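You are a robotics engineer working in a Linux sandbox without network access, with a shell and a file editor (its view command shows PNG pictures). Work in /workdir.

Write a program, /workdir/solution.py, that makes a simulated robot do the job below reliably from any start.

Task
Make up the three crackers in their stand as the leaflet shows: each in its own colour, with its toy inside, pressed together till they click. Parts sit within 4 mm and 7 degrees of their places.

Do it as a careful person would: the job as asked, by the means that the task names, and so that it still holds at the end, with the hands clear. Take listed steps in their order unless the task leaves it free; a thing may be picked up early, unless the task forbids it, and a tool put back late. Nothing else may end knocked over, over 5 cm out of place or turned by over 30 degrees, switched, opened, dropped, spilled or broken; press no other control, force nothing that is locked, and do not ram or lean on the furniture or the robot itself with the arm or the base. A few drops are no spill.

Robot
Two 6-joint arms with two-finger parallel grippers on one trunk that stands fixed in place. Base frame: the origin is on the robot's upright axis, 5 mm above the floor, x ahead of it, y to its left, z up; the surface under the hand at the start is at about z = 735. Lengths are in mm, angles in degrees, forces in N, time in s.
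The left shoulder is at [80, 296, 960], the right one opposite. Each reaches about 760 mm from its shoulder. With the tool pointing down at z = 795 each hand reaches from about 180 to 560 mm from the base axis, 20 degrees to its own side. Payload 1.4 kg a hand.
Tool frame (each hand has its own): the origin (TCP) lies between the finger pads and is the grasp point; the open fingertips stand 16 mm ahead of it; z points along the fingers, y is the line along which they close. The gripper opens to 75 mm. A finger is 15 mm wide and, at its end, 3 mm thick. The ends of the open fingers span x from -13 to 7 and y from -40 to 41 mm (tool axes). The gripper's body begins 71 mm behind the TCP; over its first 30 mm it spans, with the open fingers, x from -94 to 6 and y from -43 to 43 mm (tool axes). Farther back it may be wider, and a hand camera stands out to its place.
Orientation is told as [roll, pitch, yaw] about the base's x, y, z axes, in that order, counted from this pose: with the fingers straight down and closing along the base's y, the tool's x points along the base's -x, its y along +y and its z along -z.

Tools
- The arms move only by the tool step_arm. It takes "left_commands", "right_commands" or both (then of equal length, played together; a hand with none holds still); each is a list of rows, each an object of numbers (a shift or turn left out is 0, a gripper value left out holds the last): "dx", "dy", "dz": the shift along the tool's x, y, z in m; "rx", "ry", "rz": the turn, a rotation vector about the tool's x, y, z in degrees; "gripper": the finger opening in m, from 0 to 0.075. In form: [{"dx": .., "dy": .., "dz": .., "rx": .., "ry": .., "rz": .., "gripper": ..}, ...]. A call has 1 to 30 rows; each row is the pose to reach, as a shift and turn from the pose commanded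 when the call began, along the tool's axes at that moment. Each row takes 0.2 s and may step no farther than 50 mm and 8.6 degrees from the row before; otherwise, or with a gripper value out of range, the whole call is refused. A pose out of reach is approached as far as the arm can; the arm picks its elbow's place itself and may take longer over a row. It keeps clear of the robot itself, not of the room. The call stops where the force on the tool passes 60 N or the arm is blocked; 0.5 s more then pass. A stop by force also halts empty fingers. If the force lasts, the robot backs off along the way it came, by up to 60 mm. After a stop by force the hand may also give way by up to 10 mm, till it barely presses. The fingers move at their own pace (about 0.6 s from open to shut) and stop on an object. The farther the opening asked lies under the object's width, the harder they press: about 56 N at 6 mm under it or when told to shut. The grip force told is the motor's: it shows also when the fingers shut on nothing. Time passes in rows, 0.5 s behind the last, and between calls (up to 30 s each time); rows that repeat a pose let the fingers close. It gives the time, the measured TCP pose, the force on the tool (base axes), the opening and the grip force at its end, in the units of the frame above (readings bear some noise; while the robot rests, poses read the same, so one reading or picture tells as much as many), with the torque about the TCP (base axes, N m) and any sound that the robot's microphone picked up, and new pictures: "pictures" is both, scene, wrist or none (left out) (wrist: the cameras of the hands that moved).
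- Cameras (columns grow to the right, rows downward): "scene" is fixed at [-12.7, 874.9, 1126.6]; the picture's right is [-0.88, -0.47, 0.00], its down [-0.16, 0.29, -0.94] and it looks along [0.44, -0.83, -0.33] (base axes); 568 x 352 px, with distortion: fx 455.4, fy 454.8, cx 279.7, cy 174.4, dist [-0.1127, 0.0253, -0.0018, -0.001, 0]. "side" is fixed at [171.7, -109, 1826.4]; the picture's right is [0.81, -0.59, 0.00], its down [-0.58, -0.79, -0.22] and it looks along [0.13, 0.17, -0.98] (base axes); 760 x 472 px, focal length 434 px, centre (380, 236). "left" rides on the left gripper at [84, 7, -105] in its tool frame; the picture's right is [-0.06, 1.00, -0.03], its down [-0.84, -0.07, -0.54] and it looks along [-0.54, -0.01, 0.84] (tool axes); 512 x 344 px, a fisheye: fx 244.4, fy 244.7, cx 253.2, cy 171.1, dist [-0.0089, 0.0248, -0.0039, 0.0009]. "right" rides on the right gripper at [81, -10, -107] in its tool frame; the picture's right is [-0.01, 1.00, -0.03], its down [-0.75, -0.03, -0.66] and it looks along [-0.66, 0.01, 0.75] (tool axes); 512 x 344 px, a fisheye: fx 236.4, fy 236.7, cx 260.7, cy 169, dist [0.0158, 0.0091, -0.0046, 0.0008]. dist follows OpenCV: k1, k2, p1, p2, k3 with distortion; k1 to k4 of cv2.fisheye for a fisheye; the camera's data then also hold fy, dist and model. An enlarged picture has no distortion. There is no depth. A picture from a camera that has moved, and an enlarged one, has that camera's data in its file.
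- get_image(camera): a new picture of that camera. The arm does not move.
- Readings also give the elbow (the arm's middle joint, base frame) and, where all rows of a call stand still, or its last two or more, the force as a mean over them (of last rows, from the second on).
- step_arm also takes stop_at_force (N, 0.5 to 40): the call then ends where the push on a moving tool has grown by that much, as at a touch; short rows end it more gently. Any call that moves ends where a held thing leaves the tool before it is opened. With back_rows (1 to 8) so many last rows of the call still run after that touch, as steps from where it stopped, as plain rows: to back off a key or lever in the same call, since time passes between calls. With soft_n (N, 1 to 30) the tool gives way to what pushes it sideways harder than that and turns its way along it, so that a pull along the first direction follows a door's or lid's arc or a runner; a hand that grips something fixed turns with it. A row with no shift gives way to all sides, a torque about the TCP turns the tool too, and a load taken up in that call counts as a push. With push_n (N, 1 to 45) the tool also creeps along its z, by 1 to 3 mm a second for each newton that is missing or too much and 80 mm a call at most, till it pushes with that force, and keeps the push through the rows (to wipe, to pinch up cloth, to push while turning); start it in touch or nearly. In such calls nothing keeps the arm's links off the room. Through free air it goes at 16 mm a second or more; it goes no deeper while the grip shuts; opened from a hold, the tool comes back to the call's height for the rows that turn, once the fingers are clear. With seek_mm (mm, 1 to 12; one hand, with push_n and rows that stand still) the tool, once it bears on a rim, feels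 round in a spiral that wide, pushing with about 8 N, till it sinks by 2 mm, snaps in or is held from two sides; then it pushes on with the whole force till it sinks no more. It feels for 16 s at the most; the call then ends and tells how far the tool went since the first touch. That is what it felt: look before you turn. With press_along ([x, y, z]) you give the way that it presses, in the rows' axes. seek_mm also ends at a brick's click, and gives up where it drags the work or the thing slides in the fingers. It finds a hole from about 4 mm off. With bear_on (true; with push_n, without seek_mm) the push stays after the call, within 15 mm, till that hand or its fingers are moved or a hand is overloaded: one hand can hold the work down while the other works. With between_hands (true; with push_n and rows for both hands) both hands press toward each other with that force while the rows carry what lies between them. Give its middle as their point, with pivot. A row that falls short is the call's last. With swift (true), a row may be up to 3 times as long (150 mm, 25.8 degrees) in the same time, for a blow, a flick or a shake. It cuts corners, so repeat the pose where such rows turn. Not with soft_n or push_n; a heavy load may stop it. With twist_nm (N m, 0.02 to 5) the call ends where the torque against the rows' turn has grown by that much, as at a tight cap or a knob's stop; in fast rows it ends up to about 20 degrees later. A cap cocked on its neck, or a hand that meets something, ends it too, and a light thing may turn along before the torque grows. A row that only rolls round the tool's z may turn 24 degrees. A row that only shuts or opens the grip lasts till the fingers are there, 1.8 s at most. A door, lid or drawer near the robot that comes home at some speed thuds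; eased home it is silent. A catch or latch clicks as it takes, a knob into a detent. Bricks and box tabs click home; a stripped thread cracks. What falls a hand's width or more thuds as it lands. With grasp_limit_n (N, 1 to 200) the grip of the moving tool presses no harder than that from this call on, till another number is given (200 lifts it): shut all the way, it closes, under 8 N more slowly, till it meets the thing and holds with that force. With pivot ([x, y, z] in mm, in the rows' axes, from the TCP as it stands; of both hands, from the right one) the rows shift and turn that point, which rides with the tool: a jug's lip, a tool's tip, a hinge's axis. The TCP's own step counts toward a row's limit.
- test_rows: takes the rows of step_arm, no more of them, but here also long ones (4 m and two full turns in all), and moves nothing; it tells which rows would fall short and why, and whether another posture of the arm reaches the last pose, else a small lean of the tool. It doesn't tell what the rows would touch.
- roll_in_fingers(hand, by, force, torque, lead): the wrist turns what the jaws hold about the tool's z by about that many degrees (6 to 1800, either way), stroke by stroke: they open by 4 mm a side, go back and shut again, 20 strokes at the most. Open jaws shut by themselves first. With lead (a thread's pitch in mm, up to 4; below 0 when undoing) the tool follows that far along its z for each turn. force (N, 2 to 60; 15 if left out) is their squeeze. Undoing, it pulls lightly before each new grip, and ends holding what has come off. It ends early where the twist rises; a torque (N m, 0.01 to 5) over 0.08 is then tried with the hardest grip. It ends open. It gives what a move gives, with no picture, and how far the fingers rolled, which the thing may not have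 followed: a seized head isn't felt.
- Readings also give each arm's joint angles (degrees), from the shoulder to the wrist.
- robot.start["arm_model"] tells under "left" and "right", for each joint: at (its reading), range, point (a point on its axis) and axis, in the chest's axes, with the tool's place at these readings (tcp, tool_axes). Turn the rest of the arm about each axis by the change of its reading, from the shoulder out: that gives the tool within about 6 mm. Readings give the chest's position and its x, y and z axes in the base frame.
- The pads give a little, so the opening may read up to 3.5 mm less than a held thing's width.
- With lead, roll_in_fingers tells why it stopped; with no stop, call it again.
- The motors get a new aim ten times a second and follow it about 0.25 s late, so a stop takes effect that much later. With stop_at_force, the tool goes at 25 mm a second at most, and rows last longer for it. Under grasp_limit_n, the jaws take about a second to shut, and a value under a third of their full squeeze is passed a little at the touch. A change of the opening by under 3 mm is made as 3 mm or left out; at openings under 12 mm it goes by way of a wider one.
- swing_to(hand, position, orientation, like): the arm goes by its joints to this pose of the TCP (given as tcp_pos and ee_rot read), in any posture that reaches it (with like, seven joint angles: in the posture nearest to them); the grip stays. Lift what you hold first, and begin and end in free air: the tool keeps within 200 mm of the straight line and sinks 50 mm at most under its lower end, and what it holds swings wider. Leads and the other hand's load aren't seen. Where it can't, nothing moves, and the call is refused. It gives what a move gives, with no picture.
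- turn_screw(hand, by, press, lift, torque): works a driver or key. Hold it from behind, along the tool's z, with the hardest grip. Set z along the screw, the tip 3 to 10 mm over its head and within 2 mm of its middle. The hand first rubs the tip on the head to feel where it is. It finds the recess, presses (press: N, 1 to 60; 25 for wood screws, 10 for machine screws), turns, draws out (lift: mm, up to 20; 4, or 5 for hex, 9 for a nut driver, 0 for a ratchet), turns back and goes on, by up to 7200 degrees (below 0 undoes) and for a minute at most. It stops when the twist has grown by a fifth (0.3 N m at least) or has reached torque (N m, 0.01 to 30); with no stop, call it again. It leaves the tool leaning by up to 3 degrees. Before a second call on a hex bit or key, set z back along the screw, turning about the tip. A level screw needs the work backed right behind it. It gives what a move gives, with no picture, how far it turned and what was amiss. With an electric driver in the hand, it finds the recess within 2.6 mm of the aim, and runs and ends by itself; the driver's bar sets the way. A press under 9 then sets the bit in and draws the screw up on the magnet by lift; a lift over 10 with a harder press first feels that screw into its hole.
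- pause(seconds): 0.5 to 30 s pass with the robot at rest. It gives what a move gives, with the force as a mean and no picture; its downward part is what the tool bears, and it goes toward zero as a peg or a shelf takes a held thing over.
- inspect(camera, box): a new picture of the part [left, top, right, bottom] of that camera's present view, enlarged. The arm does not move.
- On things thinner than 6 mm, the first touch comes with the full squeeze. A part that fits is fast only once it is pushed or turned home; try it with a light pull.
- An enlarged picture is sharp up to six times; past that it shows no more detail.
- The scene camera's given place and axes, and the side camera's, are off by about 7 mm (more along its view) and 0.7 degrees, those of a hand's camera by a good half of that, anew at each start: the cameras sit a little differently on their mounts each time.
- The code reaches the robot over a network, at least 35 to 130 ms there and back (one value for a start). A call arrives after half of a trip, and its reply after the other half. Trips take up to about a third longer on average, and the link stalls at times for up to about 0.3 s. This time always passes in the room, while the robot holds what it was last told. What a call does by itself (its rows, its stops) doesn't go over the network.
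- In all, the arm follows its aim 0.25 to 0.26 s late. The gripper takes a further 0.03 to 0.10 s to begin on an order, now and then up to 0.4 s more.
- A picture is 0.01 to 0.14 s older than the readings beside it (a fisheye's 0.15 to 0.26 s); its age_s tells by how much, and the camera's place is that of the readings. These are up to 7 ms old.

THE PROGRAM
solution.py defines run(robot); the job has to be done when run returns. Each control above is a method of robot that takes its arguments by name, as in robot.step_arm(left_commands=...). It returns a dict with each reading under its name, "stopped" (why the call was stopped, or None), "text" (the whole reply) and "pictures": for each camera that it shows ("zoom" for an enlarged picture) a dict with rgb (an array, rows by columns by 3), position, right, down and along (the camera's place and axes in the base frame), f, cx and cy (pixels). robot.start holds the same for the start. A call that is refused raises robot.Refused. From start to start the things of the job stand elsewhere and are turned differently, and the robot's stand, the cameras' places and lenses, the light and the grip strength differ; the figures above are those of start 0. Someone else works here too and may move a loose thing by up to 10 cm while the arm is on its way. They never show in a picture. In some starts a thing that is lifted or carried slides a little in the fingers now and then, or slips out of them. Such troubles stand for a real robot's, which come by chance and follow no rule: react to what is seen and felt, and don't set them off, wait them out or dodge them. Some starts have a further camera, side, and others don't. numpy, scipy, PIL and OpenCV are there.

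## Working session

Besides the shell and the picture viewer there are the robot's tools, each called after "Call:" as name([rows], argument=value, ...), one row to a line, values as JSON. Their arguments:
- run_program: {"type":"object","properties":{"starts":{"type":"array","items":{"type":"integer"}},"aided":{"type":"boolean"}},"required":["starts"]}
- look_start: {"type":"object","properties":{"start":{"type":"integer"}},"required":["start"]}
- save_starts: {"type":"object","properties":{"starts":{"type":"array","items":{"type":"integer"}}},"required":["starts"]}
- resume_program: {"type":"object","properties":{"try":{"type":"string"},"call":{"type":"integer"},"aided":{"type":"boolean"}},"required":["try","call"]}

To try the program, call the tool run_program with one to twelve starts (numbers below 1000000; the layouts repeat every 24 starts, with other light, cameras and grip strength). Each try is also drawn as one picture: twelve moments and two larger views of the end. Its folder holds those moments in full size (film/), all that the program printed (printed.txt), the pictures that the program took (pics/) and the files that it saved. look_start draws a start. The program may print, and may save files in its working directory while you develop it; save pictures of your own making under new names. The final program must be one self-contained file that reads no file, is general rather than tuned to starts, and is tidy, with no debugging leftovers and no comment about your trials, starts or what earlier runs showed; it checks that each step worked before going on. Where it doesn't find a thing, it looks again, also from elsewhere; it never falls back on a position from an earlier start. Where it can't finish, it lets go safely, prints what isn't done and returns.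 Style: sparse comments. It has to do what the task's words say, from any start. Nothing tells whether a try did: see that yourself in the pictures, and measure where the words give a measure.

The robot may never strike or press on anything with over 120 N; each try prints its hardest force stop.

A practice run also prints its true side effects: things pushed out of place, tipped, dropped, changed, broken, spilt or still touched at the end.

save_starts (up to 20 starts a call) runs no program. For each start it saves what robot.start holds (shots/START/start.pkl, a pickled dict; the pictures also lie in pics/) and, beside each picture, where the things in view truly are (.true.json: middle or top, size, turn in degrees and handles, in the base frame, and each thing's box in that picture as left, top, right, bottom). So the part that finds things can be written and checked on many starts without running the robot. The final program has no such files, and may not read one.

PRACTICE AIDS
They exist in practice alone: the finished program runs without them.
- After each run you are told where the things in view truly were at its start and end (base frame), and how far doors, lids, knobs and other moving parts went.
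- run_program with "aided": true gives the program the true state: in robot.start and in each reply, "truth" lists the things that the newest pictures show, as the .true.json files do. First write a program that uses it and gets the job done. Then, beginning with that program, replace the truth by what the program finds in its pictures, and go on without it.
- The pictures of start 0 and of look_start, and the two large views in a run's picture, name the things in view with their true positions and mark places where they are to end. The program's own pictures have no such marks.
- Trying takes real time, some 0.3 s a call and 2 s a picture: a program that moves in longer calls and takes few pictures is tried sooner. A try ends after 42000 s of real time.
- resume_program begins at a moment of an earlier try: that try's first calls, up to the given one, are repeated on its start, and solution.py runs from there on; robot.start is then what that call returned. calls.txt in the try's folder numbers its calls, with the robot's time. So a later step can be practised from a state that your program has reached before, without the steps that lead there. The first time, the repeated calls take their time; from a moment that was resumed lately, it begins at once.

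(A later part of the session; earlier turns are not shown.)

Call:
run_program(starts=[264,270,271,272,273,274,275,276,277,278,279,281])

```text
start 264: the program ran to its end; ended at 1620 s after 993 calls; force stops 0; side effects: none; picture: runs/040_start264/film.png
truly, at the start (base frame, mm): cracker stand middle [549.0, 174.0, 755.0], turned -116.0 degrees; red cracker foot middle [411.0, 362.0, 780.0], turned -139.0 degrees; wooden die middle [402.0, -299.0, 747.0], turned 138.0 degrees; green cracker foot middle [352.0, 46.0, 780.0], turned 146.0 degrees; little brass bell middle [583.0, -154.0, 759.0], turned -86.0 degrees; blue cracker foot middle [441.0, 460.0, 776.0], turned 128.0 degrees; toy toadstool middle [366.0, -109.0, 759.0], turned 127.0 degrees; red cracker tube middle [366.0, 249.0, 768.0], turned -4.0 degrees; red cracker crown middle [571.0, -214.0, 768.0], turned 142.0 degrees; green cracker tube middle [349.0, 458.0, 765.0], turned 168.0 degrees; green cracker crown middle [482.0, -129.0, 768.0], turned -9.0 degrees; blue cracker tube middle [324.0, 345.0, 767.0], turned -120.0 degrees; blue cracker crown middle [347.0, -54.0, 768.0], turned 177.0 degrees; cracker board middle [463.0, 86.0, 740.0], turned -90.0 degrees; brass candle cup middle [581.0, -436.0, 761.0], turned -93.0 degrees; brass candle cup middle [579.0, -525.0, 761.0], turned -93.0 degrees
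truly, at the end (base frame, mm): cracker stand middle [549.0, 174.0, 755.0], turned -116.0 degrees; red cracker foot middle [597.0, 256.0, 788.0], turned 160.0 degrees; wooden die middle [596.0, 256.0, 835.0], turned -116.0 degrees; green cracker foot middle [556.0, 171.0, 788.0], turned -130.0 degrees; little brass bell middle [557.0, 172.0, 839.0], turned -84.0 degrees; blue cracker foot middle [513.0, 87.0, 788.0], turned 46.0 degrees; toy toadstool middle [513.0, 89.0, 838.0], turned 81.0 degrees; red cracker tube middle [597.0, 256.0, 859.0], turned 66.0 degrees; red cracker crown middle [597.0, 256.0, 929.0], turned -131.0 degrees; green cracker tube middle [556.0, 171.0, 859.0], turned 97.0 degrees; green cracker crown middle [556.0, 171.0, 929.0], turned -153.0 degrees; blue cracker tube middle [513.0, 87.0, 859.0], turned 113.0 degrees; blue cracker crown middle [513.0, 87.0, 929.0], turned -111.0 degrees
All three crackers are made up.

start 270: the program ran to its end; ended at 1464 s after 990 calls; force stops 0; side effects: none; picture: runs/040_start270/film.png
truly, at the start (base frame, mm): cracker stand middle [483.0, 15.0, 759.0], turned -118.0 degrees; red cracker foot middle [506.0, 201.0, 783.0], turned -31.0 degrees; wooden die middle [416.0, -139.0, 759.0], turned -69.0 degrees; green cracker foot middle [306.0, 277.0, 783.0], turned -159.0 degrees; little brass bell middle [324.0, -224.0, 763.0], turned 37.0 degrees; blue cracker foot middle [521.0, 308.0, 783.0], turned 75.0 degrees; toy toadstool middle [428.0, -204.0, 763.0], turned -79.0 degrees; red cracker tube middle [333.0, 131.0, 771.0], turned -160.0 degrees; red cracker crown middle [375.0, -255.0, 772.0], turned -36.0 degrees; green cracker tube middle [352.0, 436.0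, 769.0], turned 139.0 degrees; green cracker crown middle [355.0, -160.0, 772.0], turned 158.0 degrees; blue cracker tube middle [428.0, 309.0, 771.0], turned -97.0 degrees; blue cracker crown middle [448.0, -252.0, 772.0], turned -86.0 degrees; cracker board middle [393.0, 54.0, 744.0], turned -92.0 degrees; beeswax candle middle [356.0, -439.0, 750.0], turned 168.0 degrees
truly, at the end (base frame, mm): cracker stand middle [483.0, 15.0, 759.0], turned -118.0 degrees; red cracker foot middle [532.0, 93.0, 791.0], turned -39.0 degrees; wooden die middle [535.0, 94.0, 837.0], turned -117.0 degrees; green cracker foot middle [489.0, 12.0, 791.0], turned 104.0 degrees; little brass bell middle [489.0, 12.0, 840.0], turned -21.0 degrees; blue cracker foot middle [445.0, -69.0, 791.0], turned 26.0 degrees; toy toadstool middle [447.0, -69.0, 840.0], turned 172.0 degrees; red cracker tube middle [532.0, 93.0, 860.0], turned 3.0 degrees; red cracker crown middle [532.0, 93.0, 928.0], turned -147.0 degrees; green cracker tube middle [489.0, 12.0, 860.0], turned 16.0 degrees; green cracker crown middle [489.0, 12.0, 928.0], turned -167.0 degrees; blue cracker tube middle [445.0, -69.0, 860.0], turned 112.0 degrees; blue cracker crown middle [445.0, -69.0, 928.0], turned -109.0 degrees; beeswax candle middle [356.0, -439.0, 750.0], turned 168.0 degrees; brass candle cup middle [509.0, -467.0, 765.0], turned -94.0 degrees; brass candle cup middle [508.0, -555.0, 765.0], turned -93.0 degrees
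All three crackers are made up.

start 271: the program ran to its end; ended at 1783 s after 1208 calls; force stops 0; side effects: none; picture: runs/040_start271/film.png
truly, at the start (base frame, mm): cracker stand middle [452.0, 134.0, 756.0], turned -103.0 degrees; red cracker foot middle [437.0, -184.0, 778.0], turned -163.0 degrees; wooden die middle [383.0, -66.0, 757.0], turned 58.0 degrees; green cracker foot middle [286.0, 291.0, 778.0], turned -5.0 degrees; little brass bell middle [461.0, -95.0, 760.0], turned 169.0 degrees; blue cracker foot middle [281.0, 120.0, 778.0], turned -167.0 degrees; toy toadstool middle [370.0, -132.0, 760.0], turned 96.0 degrees; red cracker tube middle [245.0, 427.0, 768.0], turned -34.0 degrees; red cracker crown middle [476.0, 360.0, 768.0], turned -53.0 degrees; green cracker tube middle [318.0, 149.0, 768.0], turned -166.0 degrees; green cracker crown middle [408.0, 506.0, 768.0], turned -127.0 degrees; blue cracker tube middle [484.0, -25.0, 768.0], turned 137.0 degrees; blue cracker crown middle [550.0, -140.0, 768.0], turned 4.0 degrees; cracker board middle [401.0, 152.0, 742.0], turned -83.0 degrees; cracker leaflet middle [722.0, 143.0, 871.0], turned -77.0 degrees; brass candle cup middle [607.0, -374.0, 762.0], turned -82.0 degrees
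truly, at the end (base frame, mm): cracker stand middle [453.0, 134.0, 756.0], turned -103.0 degrees; red cracker foot middle [478.0, 214.0, 786.0], turned -156.0 degrees; wooden die middle [478.0, 214.0, 827.0], turned -103.0 degrees; green cracker foot middle [458.0, 133.0, 786.0], turned -87.0 degrees; little brass bell middle [459.0, 132.0, 831.0], turned -177.0 degrees; blue cracker foot middle [441.0, 50.0, 786.0], turned -139.0 degrees; toy toadstool middle [440.0, 50.0, 830.0], turned 164.0 degrees; red cracker tube middle [478.0, 214.0, 849.0], turned 48.0 degrees; red cracker crown middle [478.0, 214.0, 911.0], turned 98.0 degrees; green cracker tube middle [458.0, 133.0, 849.0], turned 109.0 degrees; green cracker crown middle [458.0, 133.0, 911.0], turned 116.0 degrees; blue cracker tube middle [441.0, 50.0, 849.0], turned 97.0 degrees; blue cracker crown middle [441.0, 50.0, 911.0], turned -123.0 degrees
Looking again: the right arm was stopped: stopped in row 6 (right hand): the held thing left the tool; the commanded pose is now the measured one.
All three crackers are made up.

start 272: the program ran to its end; ended at 1541 s after 968 calls; force stops 0; side effects: none; picture: runs/040_start272/film.png
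truly, at the start (base frame, mm): cracker stand middle [438.0, 139.0, 750.0], turned 79.0 degrees; red cracker foot middle [586.0, 203.0, 770.0], turned 178.0 degrees; wooden die middle [369.0, -80.0, 751.0], turned -64.0 degrees; green cracker foot middle [287.0, 456.0, 774.0], turned 142.0 degrees; little brass bell middle [567.0, -134.0, 754.0], turned 76.0 degrees; blue cracker foot middle [514.0, 64.0, 774.0], turned -92.0 degrees; toy toadstool middle [355.0, -239.0, 754.0], turned -135.0 degrees; red cracker tube middle [499.0, 468.0, 762.0], turned -44.0 degrees; red cracker crown middle [422.0, -228.0, 763.0], turned 140.0 degrees; green cracker tube middle [406.0, 335.0, 762.0], turned -164.0 degrees; green cracker crown middle [439.0, -109.0, 763.0], turned 18.0 degrees; blue cracker tube middle [295.0, 386.0, 762.0], turned 137.0 degrees; blue cracker crown middle [522.0, -220.0, 763.0], turned -2.0 degrees; cracker board middle [422.0, 117.0, 736.0], turned -84.0 degrees
truly, at the end (base frame, mm): cracker stand middle [439.0, 139.0, 750.0], turned 79.0 degrees; red cracker foot middle [416.0, 50.0, 782.0], turned 140.0 degrees; wooden die middle [416.0, 52.0, 827.0], turned 79.0 degrees; green cracker foot middle [433.0, 140.0, 782.0], turned 151.0 degrees; little brass bell middle [433.0, 141.0, 831.0], turned 125.0 degrees; blue cracker foot middle [450.0, 229.0, 782.0], turned -73.0 degrees; toy toadstool middle [451.0, 229.0, 830.0], turned -125.0 degrees; red cracker tube middle [416.0, 50.0, 850.0], turned 120.0 degrees; red cracker crown middle [416.0, 50.0, 917.0], turned -109.0 degrees; green cracker tube middle [433.0, 140.0, 850.0], turned 30.0 degrees; green cracker crown middle [433.0, 140.0, 917.0], turned -149.0 degrees; blue cracker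 tube middle [450.0, 229.0, 850.0], turned 119.0 degrees; blue cracker crown middle [450.0, 229.0, 917.0], turned -140.0 degrees
All three crackers are made up.

start 273: the program ran to its end; ended at 2076 s after 1312 calls; force stops 0; side effects: none; picture: runs/040_start273/film.png
truly, at the start (base frame, mm): cracker stand middle [441.0, 65.0, 761.0], turned -81.0 degrees; red cracker foot middle [368.0, 231.0, 785.0], turned 129.0 degrees; wooden die middle [399.0, -110.0, 761.0], turned 174.0 degrees; green cracker foot middle [296.0, 273.0, 785.0], turned -113.0 degrees; little brass bell middle [442.0, -154.0, 765.0], turned 125.0 degrees; blue cracker foot middle [319.0, 76.0, 785.0], turned 162.0 degrees; toy toadstool middle [628.0, -311.0, 756.0], turned -36.0 degrees; red cracker tube middle [437.0, 349.0, 773.0], turned 26.0 degrees; red cracker crown middle [354.0, -184.0, 774.0], turned -61.0 degrees; green cracker tube middle [463.0, 233.0, 773.0], turned -82.0 degrees; green cracker crown middle [568.0, -167.0, 774.0], turned -1.0 degrees; blue cracker tube middle [322.0, 154.0, 773.0], turned -54.0 degrees; blue cracker crown middle [565.0, -318.0, 765.0], turned -28.0 degrees; cracker board middle [417.0, 59.0, 746.0], turned -79.0 degrees
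truly, at the end (base frame, mm): cracker stand middle [442.0, 64.0, 761.0], turned -80.0 degrees; red cracker foot middle [433.0, 158.0, 794.0], turned 100.0 degrees; wooden die middle [434.0, 158.0, 840.0], turned -80.0 degrees; green cracker foot middle [449.0, 65.0, 794.0], turned -55.0 degrees; little brass bell middle [450.0, 63.0, 844.0], turned 124.0 degrees; blue cracker foot middle [464.0, -27.0, 794.0], turned -127.0 degrees; toy toadstool middle [464.0, -27.0, 844.0], turned 45.0 degrees; red cracker tube middle [433.0, 158.0, 864.0], turned 131.0 degrees; red cracker crown middle [433.0, 158.0, 935.0], turned 82.0 degrees; green cracker tube middle [449.0, 65.0, 864.0], turned 118.0 degrees; green cracker crown middle [449.0, 65.0, 935.0], turned -130.0 degrees; blue cracker tube middle [464.0, -27.0, 864.0], turned 38.0 degrees; blue cracker crown middle [464.0, -27.0, 935.0], turned -108.0 degrees
Looking again: neither hand can take the die.
All three crackers are made up.

start 274: the program ran to its end; ended at 1609 s after 978 calls; force stops 0; side effects: none; picture: runs/040_start274/film.png
truly, at the start (base frame, mm): cracker stand middle [399.0, -66.0, 763.0], turned -88.0 degrees; red cracker foot middle [356.0, 187.0, 788.0], turned -9.0 degrees; wooden die middle [408.0, -379.0, 764.0], turned 175.0 degrees; green cracker foot middle [307.0, 267.0, 788.0], turned -132.0 degrees; little brass bell middle [351.0, -231.0, 767.0], turned 179.0 degrees; blue cracker foot middle [246.0, -125.0, 788.0], turned -135.0 degrees; toy toadstool middle [409.0, -282.0, 767.0], turned 97.0 degrees; red cracker tube middle [261.0, 85.0, 776.0], turned 157.0 degrees; red cracker crown middle [244.0, -262.0, 776.0], turned 75.0 degrees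; green cracker tube middle [538.0, 232.0, 776.0], turned -176.0 degrees; green cracker crown middle [301.0, -376.0, 776.0], turned -67.0 degrees; blue cracker tube middle [457.0, 242.0, 776.0], turned 167.0 degrees; blue cracker crown middle [310.0, -303.0, 776.0], turned -109.0 degrees; cracker board middle [364.0, -44.0, 748.0], turned -102.0 degrees; cracker leaflet middle [696.0, -90.0, 876.0], turned -107.0 degrees; brass candle cup middle [395.0, -558.0, 768.0], turned -102.0 degrees
truly, at the end (base frame, mm): cracker stand middle [399.0, -66.0, 763.0], turned -88.0 degrees; red cracker foot middle [403.0, 29.0, 796.0], turned -16.0 degrees; wooden die middle [404.0, 28.0, 843.0], turned -88.0 degrees; green cracker foot middle [406.0, -66.0, 796.0], turned -121.0 degrees; little brass bell middle [405.0, -66.0, 847.0], turned -169.0 degrees; blue cracker foot middle [409.0, -160.0, 796.0], turned 98.0 degrees; toy toadstool middle [410.0, -160.0, 847.0], turned 80.0 degrees; red cracker tube middle [403.0, 29.0, 867.0], turned 21.0 degrees; red cracker crown middle [403.0, 29.0, 938.0], turned -128.0 degrees; green cracker tube middle [406.0, -66.0, 867.0], turned 32.0 degrees; green cracker crown middle [406.0, -66.0, 938.0], turned 152.0 degrees; blue cracker tube middle [409.0, -160.0, 867.0], turned -136.0 degrees; blue cracker crown middle [409.0, -160.0, 938.0], turned -119.0 degrees; brass candle cup middle [395.0, -558.0, 768.0], turned -102.0 degrees; brass candle cup middle [377.0, -643.0, 768.0], turned -102.0 degrees; brass candle cup middle [464.0, -572.0, 768.0], turned -101.0 degrees
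Looking again: the blue tube is not where it was.
All three crackers are made up.

start 275: the program ran to its end; ended at 1759 s after 1093 calls; force stops 0; side effects: none; picture: runs/040_start275/film.png
truly, at the start (base frame, mm): cracker stand middle [429.0, -110.0, 766.0], turned -49.0 degrees; red cracker foot middle [543.0, 72.0, 789.0], turned -16.0 degrees; wooden die middle [276.0, -482.0, 758.0], turned -162.0 degrees; green cracker foot middle [279.0, -169.0, 789.0], turned -39.0 degrees; little brass bell middle [327.0, -287.0, 770.0], turned 115.0 degrees; blue cracker foot middle [370.0, 112.0, 789.0], turned 178.0 degrees; toy toadstool middle [289.0, -371.0, 769.0], turned -167.0 degrees; red cracker tube middle [571.0, 193.0, 778.0], turned 94.0 degrees; red cracker crown middle [411.0, -388.0, 778.0], turned 156.0 degrees; green cracker tube middle [459.0, 155.0, 778.0], turned -149.0 degrees; green cracker crown middle [214.0, -375.0, 778.0], turned -138.0 degrees; blue cracker tube middle [469.0, 240.0, 769.0], turned 76.0 degrees; blue cracker crown middle [390.0, -516.0, 773.0], turned -155.0 degrees; cracker board middle [396.0, -124.0, 752.0], turned -103.0 degrees
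truly, at the end (base frame, mm): cracker stand middle [429.0, -110.0, 766.0], turned -49.0 degrees; red cracker foot middle [376.0, -40.0, 797.0], turned -84.0 degrees; wooden die middle [376.0, -40.0, 841.0], turned -47.0 degrees; green cracker foot middle [435.0, -106.0, 797.0], turned -118.0 degrees; little brass bell middle [435.0, -106.0, 844.0], turned -94.0 degrees; blue cracker foot middle [493.0, -173.0, 797.0], turned 100.0 degrees; toy toadstool middle [492.0, -172.0, 844.0], turned -5.0 degrees; red cracker tube middle [376.0, -40.0, 863.0], turned 12.0 degrees; red cracker crown middle [376.0, -40.0, 929.0], turned -118.0 degrees; green cracker tube middle [435.0, -106.0, 863.0], turned 112.0 degrees; green cracker crown middle [435.0, -106.0, 929.0], turned -154.0 degrees; blue cracker tube middle [493.0, -173.0, 863.0], turned 101.0 degrees; blue cracker crown middle [493.0, -173.0, 929.0], turned -123.0 degrees; brass candle cup middle [291.0, -683.0, 764.0], turned -49.0 degrees; brass candle cup middle [356.0, -753.0, 773.0], turned -99.0 degrees; brass candle cup middle [454.0, -679.0, 773.0], turned -70.0 degrees
Looking again: the green crown is not where it was.
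Looking again: the green crown is not where it was.
All three crackers are made up.

start 276: the program ran to its end; ended at 2173 s after 1281 calls; force stops 0; side effects: none; picture: runs/040_start276/film.png
truly, at the start (base frame, mm): cracker stand middle [379.0, -127.0, 754.0], turned -136.0 degrees; red cracker foot middle [473.0, 87.0, 778.0], turned -62.0 degrees; wooden die middle [203.0, -369.0, 754.0], turned 115.0 degrees; green cracker foot middle [280.0, -426.0, 778.0], turned -64.0 degrees; little brass bell middle [407.0, -360.0, 758.0], turned 110.0 degrees; blue cracker foot middle [358.0, 120.0, 778.0], turned 31.0 degrees; toy toadstool middle [195.0, -469.0, 757.0], turned -152.0 degrees; red cracker tube middle [686.0, 74.0, 758.0], turned -27.0 degrees; red cracker crown middle [294.0, -515.0, 763.0], turned -45.0 degrees; green cracker tube middle [334.0, 193.0, 766.0], turned -180.0 degrees; green cracker crown middle [384.0, 62.0, 778.0], turned 9.0 degrees; blue cracker tube middle [421.0, 286.0, 758.0], turned -93.0 degrees; blue cracker crown middle [277.0, -336.0, 767.0], turned -94.0 degrees; cracker board middle [362.0, -143.0, 739.0], turned -101.0 degrees; cracker leaflet middle [595.0, -285.0, 868.0], turned -103.0 degrees
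truly, at the end (base frame, mm): cracker stand middle [379.0, -127.0, 754.0], turned -136.0 degrees; red cracker foot middle [449.0, -67.0, 786.0], turned -78.0 degrees; wooden die middle [450.0, -67.0, 831.0], turned -135.0 degrees; green cracker foot middle [384.0, -131.0, 786.0], turned -70.0 degrees; little brass bell middle [386.0, -131.0, 835.0], turned 6.0 degrees; blue cracker foot middle [319.0, -195.0, 786.0], turned 43.0 degrees; toy toadstool middle [319.0, -194.0, 834.0], turned -46.0 degrees; red cracker tube middle [449.0, -67.0, 854.0], turned -12.0 degrees; red cracker crown middle [449.0, -67.0, 922.0], turned 133.0 degrees; green cracker tube middle [384.0, -131.0, 854.0], turned 24.0 degrees; green cracker crown middle [384.0, -131.0, 922.0], turned -35.0 degrees; blue cracker tube middle [319.0, -195.0, 854.0], turned -81.0 degrees; blue cracker crown middle [319.0, -195.0, 922.0], turned 154.0 degrees; brass candle cup middle [389.0, -688.0, 759.0], turned -100.0 degrees
Looking again: the fingers missed the bell.
Looking again: the right arm was stopped: stopped in row 7 (right hand): the held thing left the tool; the commanded pose is now the measured one.
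Looking again: the right arm was stopped: stopped in row 7 (right hand): the held thing left the tool; the commanded pose is now the measured one.
All three crackers are made up.

start 277: the program ran to its end; ended at 1322 s after 872 calls; force stops 0; side effects: none; picture: runs/040_start277/film.png
truly, at the start (base frame, mm): cracker stand middle [375.0, 11.0, 759.0], turned 13.0 degrees; red cracker foot middle [447.0, 141.0, 783.0], turned -71.0 degrees; wooden die middle [379.0, -230.0, 760.0], turned 163.0 degrees; green cracker foot middle [316.0, 206.0, 783.0], turned 50.0 degrees; little brass bell middle [420.0, -157.0, 763.0], turned 172.0 degrees; blue cracker foot middle [384.0, 230.0, 783.0], turned -128.0 degrees; toy toadstool middle [315.0, -173.0, 763.0], turned 41.0 degrees; red cracker tube middle [509.0, 238.0, 772.0], turned -150.0 degrees; red cracker crown middle [245.0, -353.0, 769.0], turned -62.0 degrees; green cracker tube middle [484.0, 371.0, 768.0], turned 136.0 degrees; green cracker crown middle [245.0, -216.0, 772.0], turned 176.0 degrees; blue cracker tube middle [382.0, 378.0, 768.0], turned -42.0 degrees; blue cracker crown middle [466.0, -201.0, 772.0], turned -165.0 degrees; cracker board middle [381.0, -7.0, 744.0], turned -97.0 degrees; cracker leaflet middle [679.0, 2.0, 872.0], turned -95.0 degrees
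truly, at the end (base frame, mm): cracker stand middle [375.0, 11.0, 759.0], turned 13.0 degrees; red cracker foot middle [283.0, -3.0, 792.0], turned -87.0 degrees; wooden die middle [283.0, -2.0, 838.0], turned 12.0 degrees; green cracker foot middle [373.0, 17.0, 792.0], turned 93.0 degrees; little brass bell middle [373.0, 17.0, 842.0], turned -94.0 degrees; blue cracker foot middle [464.0, 39.0, 792.0], turned -105.0 degrees; toy toadstool middle [465.0, 39.0, 841.0], turned 103.0 degrees; red cracker tube middle [283.0, -3.0, 861.0], turned -7.0 degrees; red cracker crown middle [283.0, -3.0, 931.0], turned -98.0 degrees; green cracker tube middle [373.0, 17.0, 861.0], turned 21.0 degrees; green cracker crown middle [373.0, 17.0, 931.0], turned -128.0 degrees; blue cracker tube middle [464.0, 39.0, 861.0], turned 1.0 degrees; blue cracker crown middle [464.0, 39.0, 931.0], turned -125.0 degrees; brass candle cup middle [446.0, -536.0, 764.0], turned -96.0 degrees; brass candle cup middle [439.0, -621.0, 764.0], turned -96.0 degrees; brass candle cup middle [514.0, -545.0, 764.0], turned -95.0 degrees
All three crackers are made up.

start 278: the program ran to its end; ended at 1523 s after 957 calls; force stops 0; side effects: none; picture: runs/040_start278/film.png
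truly, at the start (base frame, mm): cracker stand middle [484.0, -140.0, 757.0], turned -111.0 degrees; red cracker foot middle [352.0, -29.0, 779.0], turned -149.0 degrees; wooden die middle [388.0, -316.0, 758.0], turned -47.0 degrees; green cracker foot middle [612.0, 156.0, 779.0], turned 64.0 degrees; little brass bell middle [452.0, -309.0, 761.0], turned -111.0 degrees; blue cracker foot middle [518.0, 266.0, 779.0], turned 95.0 degrees; toy toadstool middle [496.0, -320.0, 761.0], turned -14.0 degrees; red cracker tube middle [606.0, -72.0, 769.0], turned 133.0 degrees; red cracker crown middle [314.0, -430.0, 766.0], turned -145.0 degrees; green cracker tube middle [572.0, 223.0, 769.0], turned -133.0 degrees; green cracker crown middle [425.0, -356.0, 769.0], turned 69.0 degrees; blue cracker tube middle [525.0, -440.0, 769.0], turned 33.0 degrees; blue cracker crown middle [463.0, 180.0, 769.0], turned 69.0 degrees; cracker board middle [473.0, -75.0, 744.0], turned -100.0 degrees; brass candle cup middle [459.0, -661.0, 766.0], turned -88.0 degrees; brass candle cup middle [510.0, -598.0, 766.0], turned -145.0 degrees
truly, at the end (base frame, mm): cracker stand middle [484.0, -140.0, 757.0], turned -111.0 degrees; red cracker foot middle [520.0, -64.0, 787.0], turned 160.0 degrees; wooden die middle [520.0, -63.0, 828.0], turned -112.0 degrees; green cracker foot middle [489.0, -142.0, 787.0], turned 33.0 degrees; little brass bell middle [490.0, -142.0, 831.0], turned -82.0 degrees; blue cracker foot middle [459.0, -219.0, 787.0], turned 72.0 degrees; toy toadstool middle [460.0, -219.0, 831.0], turned -5.0 degrees; red cracker tube middle [520.0, -64.0, 849.0], turned 18.0 degrees; red cracker crown middle [520.0, -64.0, 911.0], turned -163.0 degrees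; green cracker tube middle [489.0, -142.0, 849.0], turned -72.0 degrees; green cracker crown middle [489.0, -142.0, 911.0], turned 160.0 degrees; blue cracker tube middle [459.0, -219.0, 849.0], turned 48.0 degrees; blue cracker crown middle [459.0, -219.0, 911.0], turned 131.0 degrees; brass candle cup middle [459.0, -661.0, 766.0], turned -88.0 degrees; brass candle cup middle [510.0, -598.0, 766.0], turned -145.0 degrees
All three crackers are made up.

start 279: the program ran to its end; ended at 1587 s after 995 calls; force stops 0; side effects: none; picture: runs/040_start279/film.png
truly, at the start (base frame, mm): cracker stand middle [432.0, 0.0, 760.0], turned -83.0 degrees; red cracker foot middle [466.0, 279.0, 782.0], turned -29.0 degrees; wooden die middle [326.0, -240.0, 760.0], turned 94.0 degrees; green cracker foot middle [516.0, 30.0, 782.0], turned -20.0 degrees; little brass bell middle [470.0, -270.0, 763.0], turned -9.0 degrees; blue cracker foot middle [332.0, 6.0, 782.0], turned 63.0 degrees; toy toadstool middle [344.0, -199.0, 763.0], turned -109.0 degrees; red cracker tube middle [225.0, 271.0, 771.0], turned 68.0 degrees; red cracker crown middle [538.0, -342.0, 771.0], turned 107.0 degrees; green cracker tube middle [416.0, 348.0, 771.0], turned -160.0 degrees; green cracker crown middle [421.0, -309.0, 771.0], turned -130.0 degrees; blue cracker tube middle [338.0, 156.0, 771.0], turned 146.0 degrees; blue cracker crown middle [459.0, -384.0, 768.0], turned -60.0 degrees; cracker board middle [388.0, -21.0, 746.0], turned -81.0 degrees; cracker leaflet middle [680.0, 47.0, 874.0], turned -82.0 degrees
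truly, at the end (base frame, mm): cracker stand middle [433.0, 0.0, 760.0], turned -83.0 degrees; red cracker foot middle [429.0, 85.0, 789.0], turned -71.0 degrees; wooden die middle [430.0, 85.0, 831.0], turned -82.0 degrees; green cracker foot middle [439.0, 1.0, 789.0], turned -42.0 degrees; little brass bell middle [439.0, 2.0, 834.0], turned 38.0 degrees; blue cracker foot middle [449.0, -82.0, 789.0], turned 80.0 degrees; toy toadstool middle [449.0, -83.0, 834.0], turned 89.0 degrees; red cracker tube middle [429.0, 85.0, 852.0], turned 26.0 degrees; red cracker crown middle [429.0, 85.0, 915.0], turned -27.0 degrees; green cracker tube middle [439.0, 1.0, 852.0], turned 24.0 degrees; green cracker crown middle [439.0, 1.0, 915.0], turned 147.0 degrees; blue cracker tube middle [449.0, -82.0, 852.0], turned 47.0 degrees; blue cracker crown middle [449.0, -82.0, 915.0], turned -128.0 degrees
Looking again: the red crown is not where it was.
All three crackers are made up.

start 281: the program ran to its end; ended at 1517 s after 974 calls; force stops 0; side effects: none; picture: runs/040_start281/film.png
truly, at the start (base frame, mm): cracker stand middle [473.0, 70.0, 751.0], turned -96.0 degrees; red cracker foot middle [559.0, 49.0, 773.0], turned -144.0 degrees; wooden die middle [361.0, -120.0, 752.0], turned 169.0 degrees; green cracker foot middle [300.0, 285.0, 768.0], turned 169.0 degrees; little brass bell middle [450.0, -308.0, 746.0], turned -26.0 degrees; blue cracker foot middle [470.0, 452.0, 768.0], turned 84.0 degrees; toy toadstool middle [456.0, -79.0, 754.0], turned 66.0 degrees; red cracker tube middle [553.0, 303.0, 762.0], turned -21.0 degrees; red cracker crown middle [401.0, -213.0, 763.0], turned 159.0 degrees; green cracker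 tube middle [638.0, 563.0, 754.0], turned -116.0 degrees; green cracker crown middle [335.0, -353.0, 754.0], turned 40.0 degrees; blue cracker tube middle [371.0, 181.0, 762.0], turned -157.0 degrees; blue cracker crown middle [543.0, -262.0, 763.0], turned 24.0 degrees; cracker board middle [447.0, 76.0, 738.0], turned -92.0 degrees
truly, at the end (base frame, mm): cracker stand middle [474.0, 71.0, 751.0], turned -97.0 degrees; red cracker foot middle [490.0, 152.0, 780.0], turned -150.0 degrees; wooden die middle [490.0, 152.0, 821.0], turned -97.0 degrees; green cracker foot middle [480.0, 70.0, 780.0], turned -65.0 degrees; little brass bell middle [481.0, 71.0, 824.0], turned -32.0 degrees; blue cracker foot middle [470.0, -11.0, 780.0], turned -33.0 degrees; toy toadstool middle [470.0, -10.0, 823.0], turned 39.0 degrees; red cracker tube middle [490.0, 152.0, 841.0], turned 35.0 degrees; red cracker crown middle [490.0, 152.0, 903.0], turned -135.0 degrees; green cracker tube middle [480.0, 70.0, 841.0], turned 137.0 degrees; green cracker crown middle [480.0, 70.0, 903.0], turned -16.0 degrees; blue cracker tube middle [470.0, -11.0, 841.0], turned 21.0 degrees; blue cracker crown middle [470.0, -11.0, 903.0], turned -139.0 degrees; brass candle cup middle [517.0, -436.0, 757.0], turned -92.0 degrees
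All three crackers are made up.
```

```bash
cd /workdir && cp solution.py dev/solution_040.py
```

```text
(no output)
```

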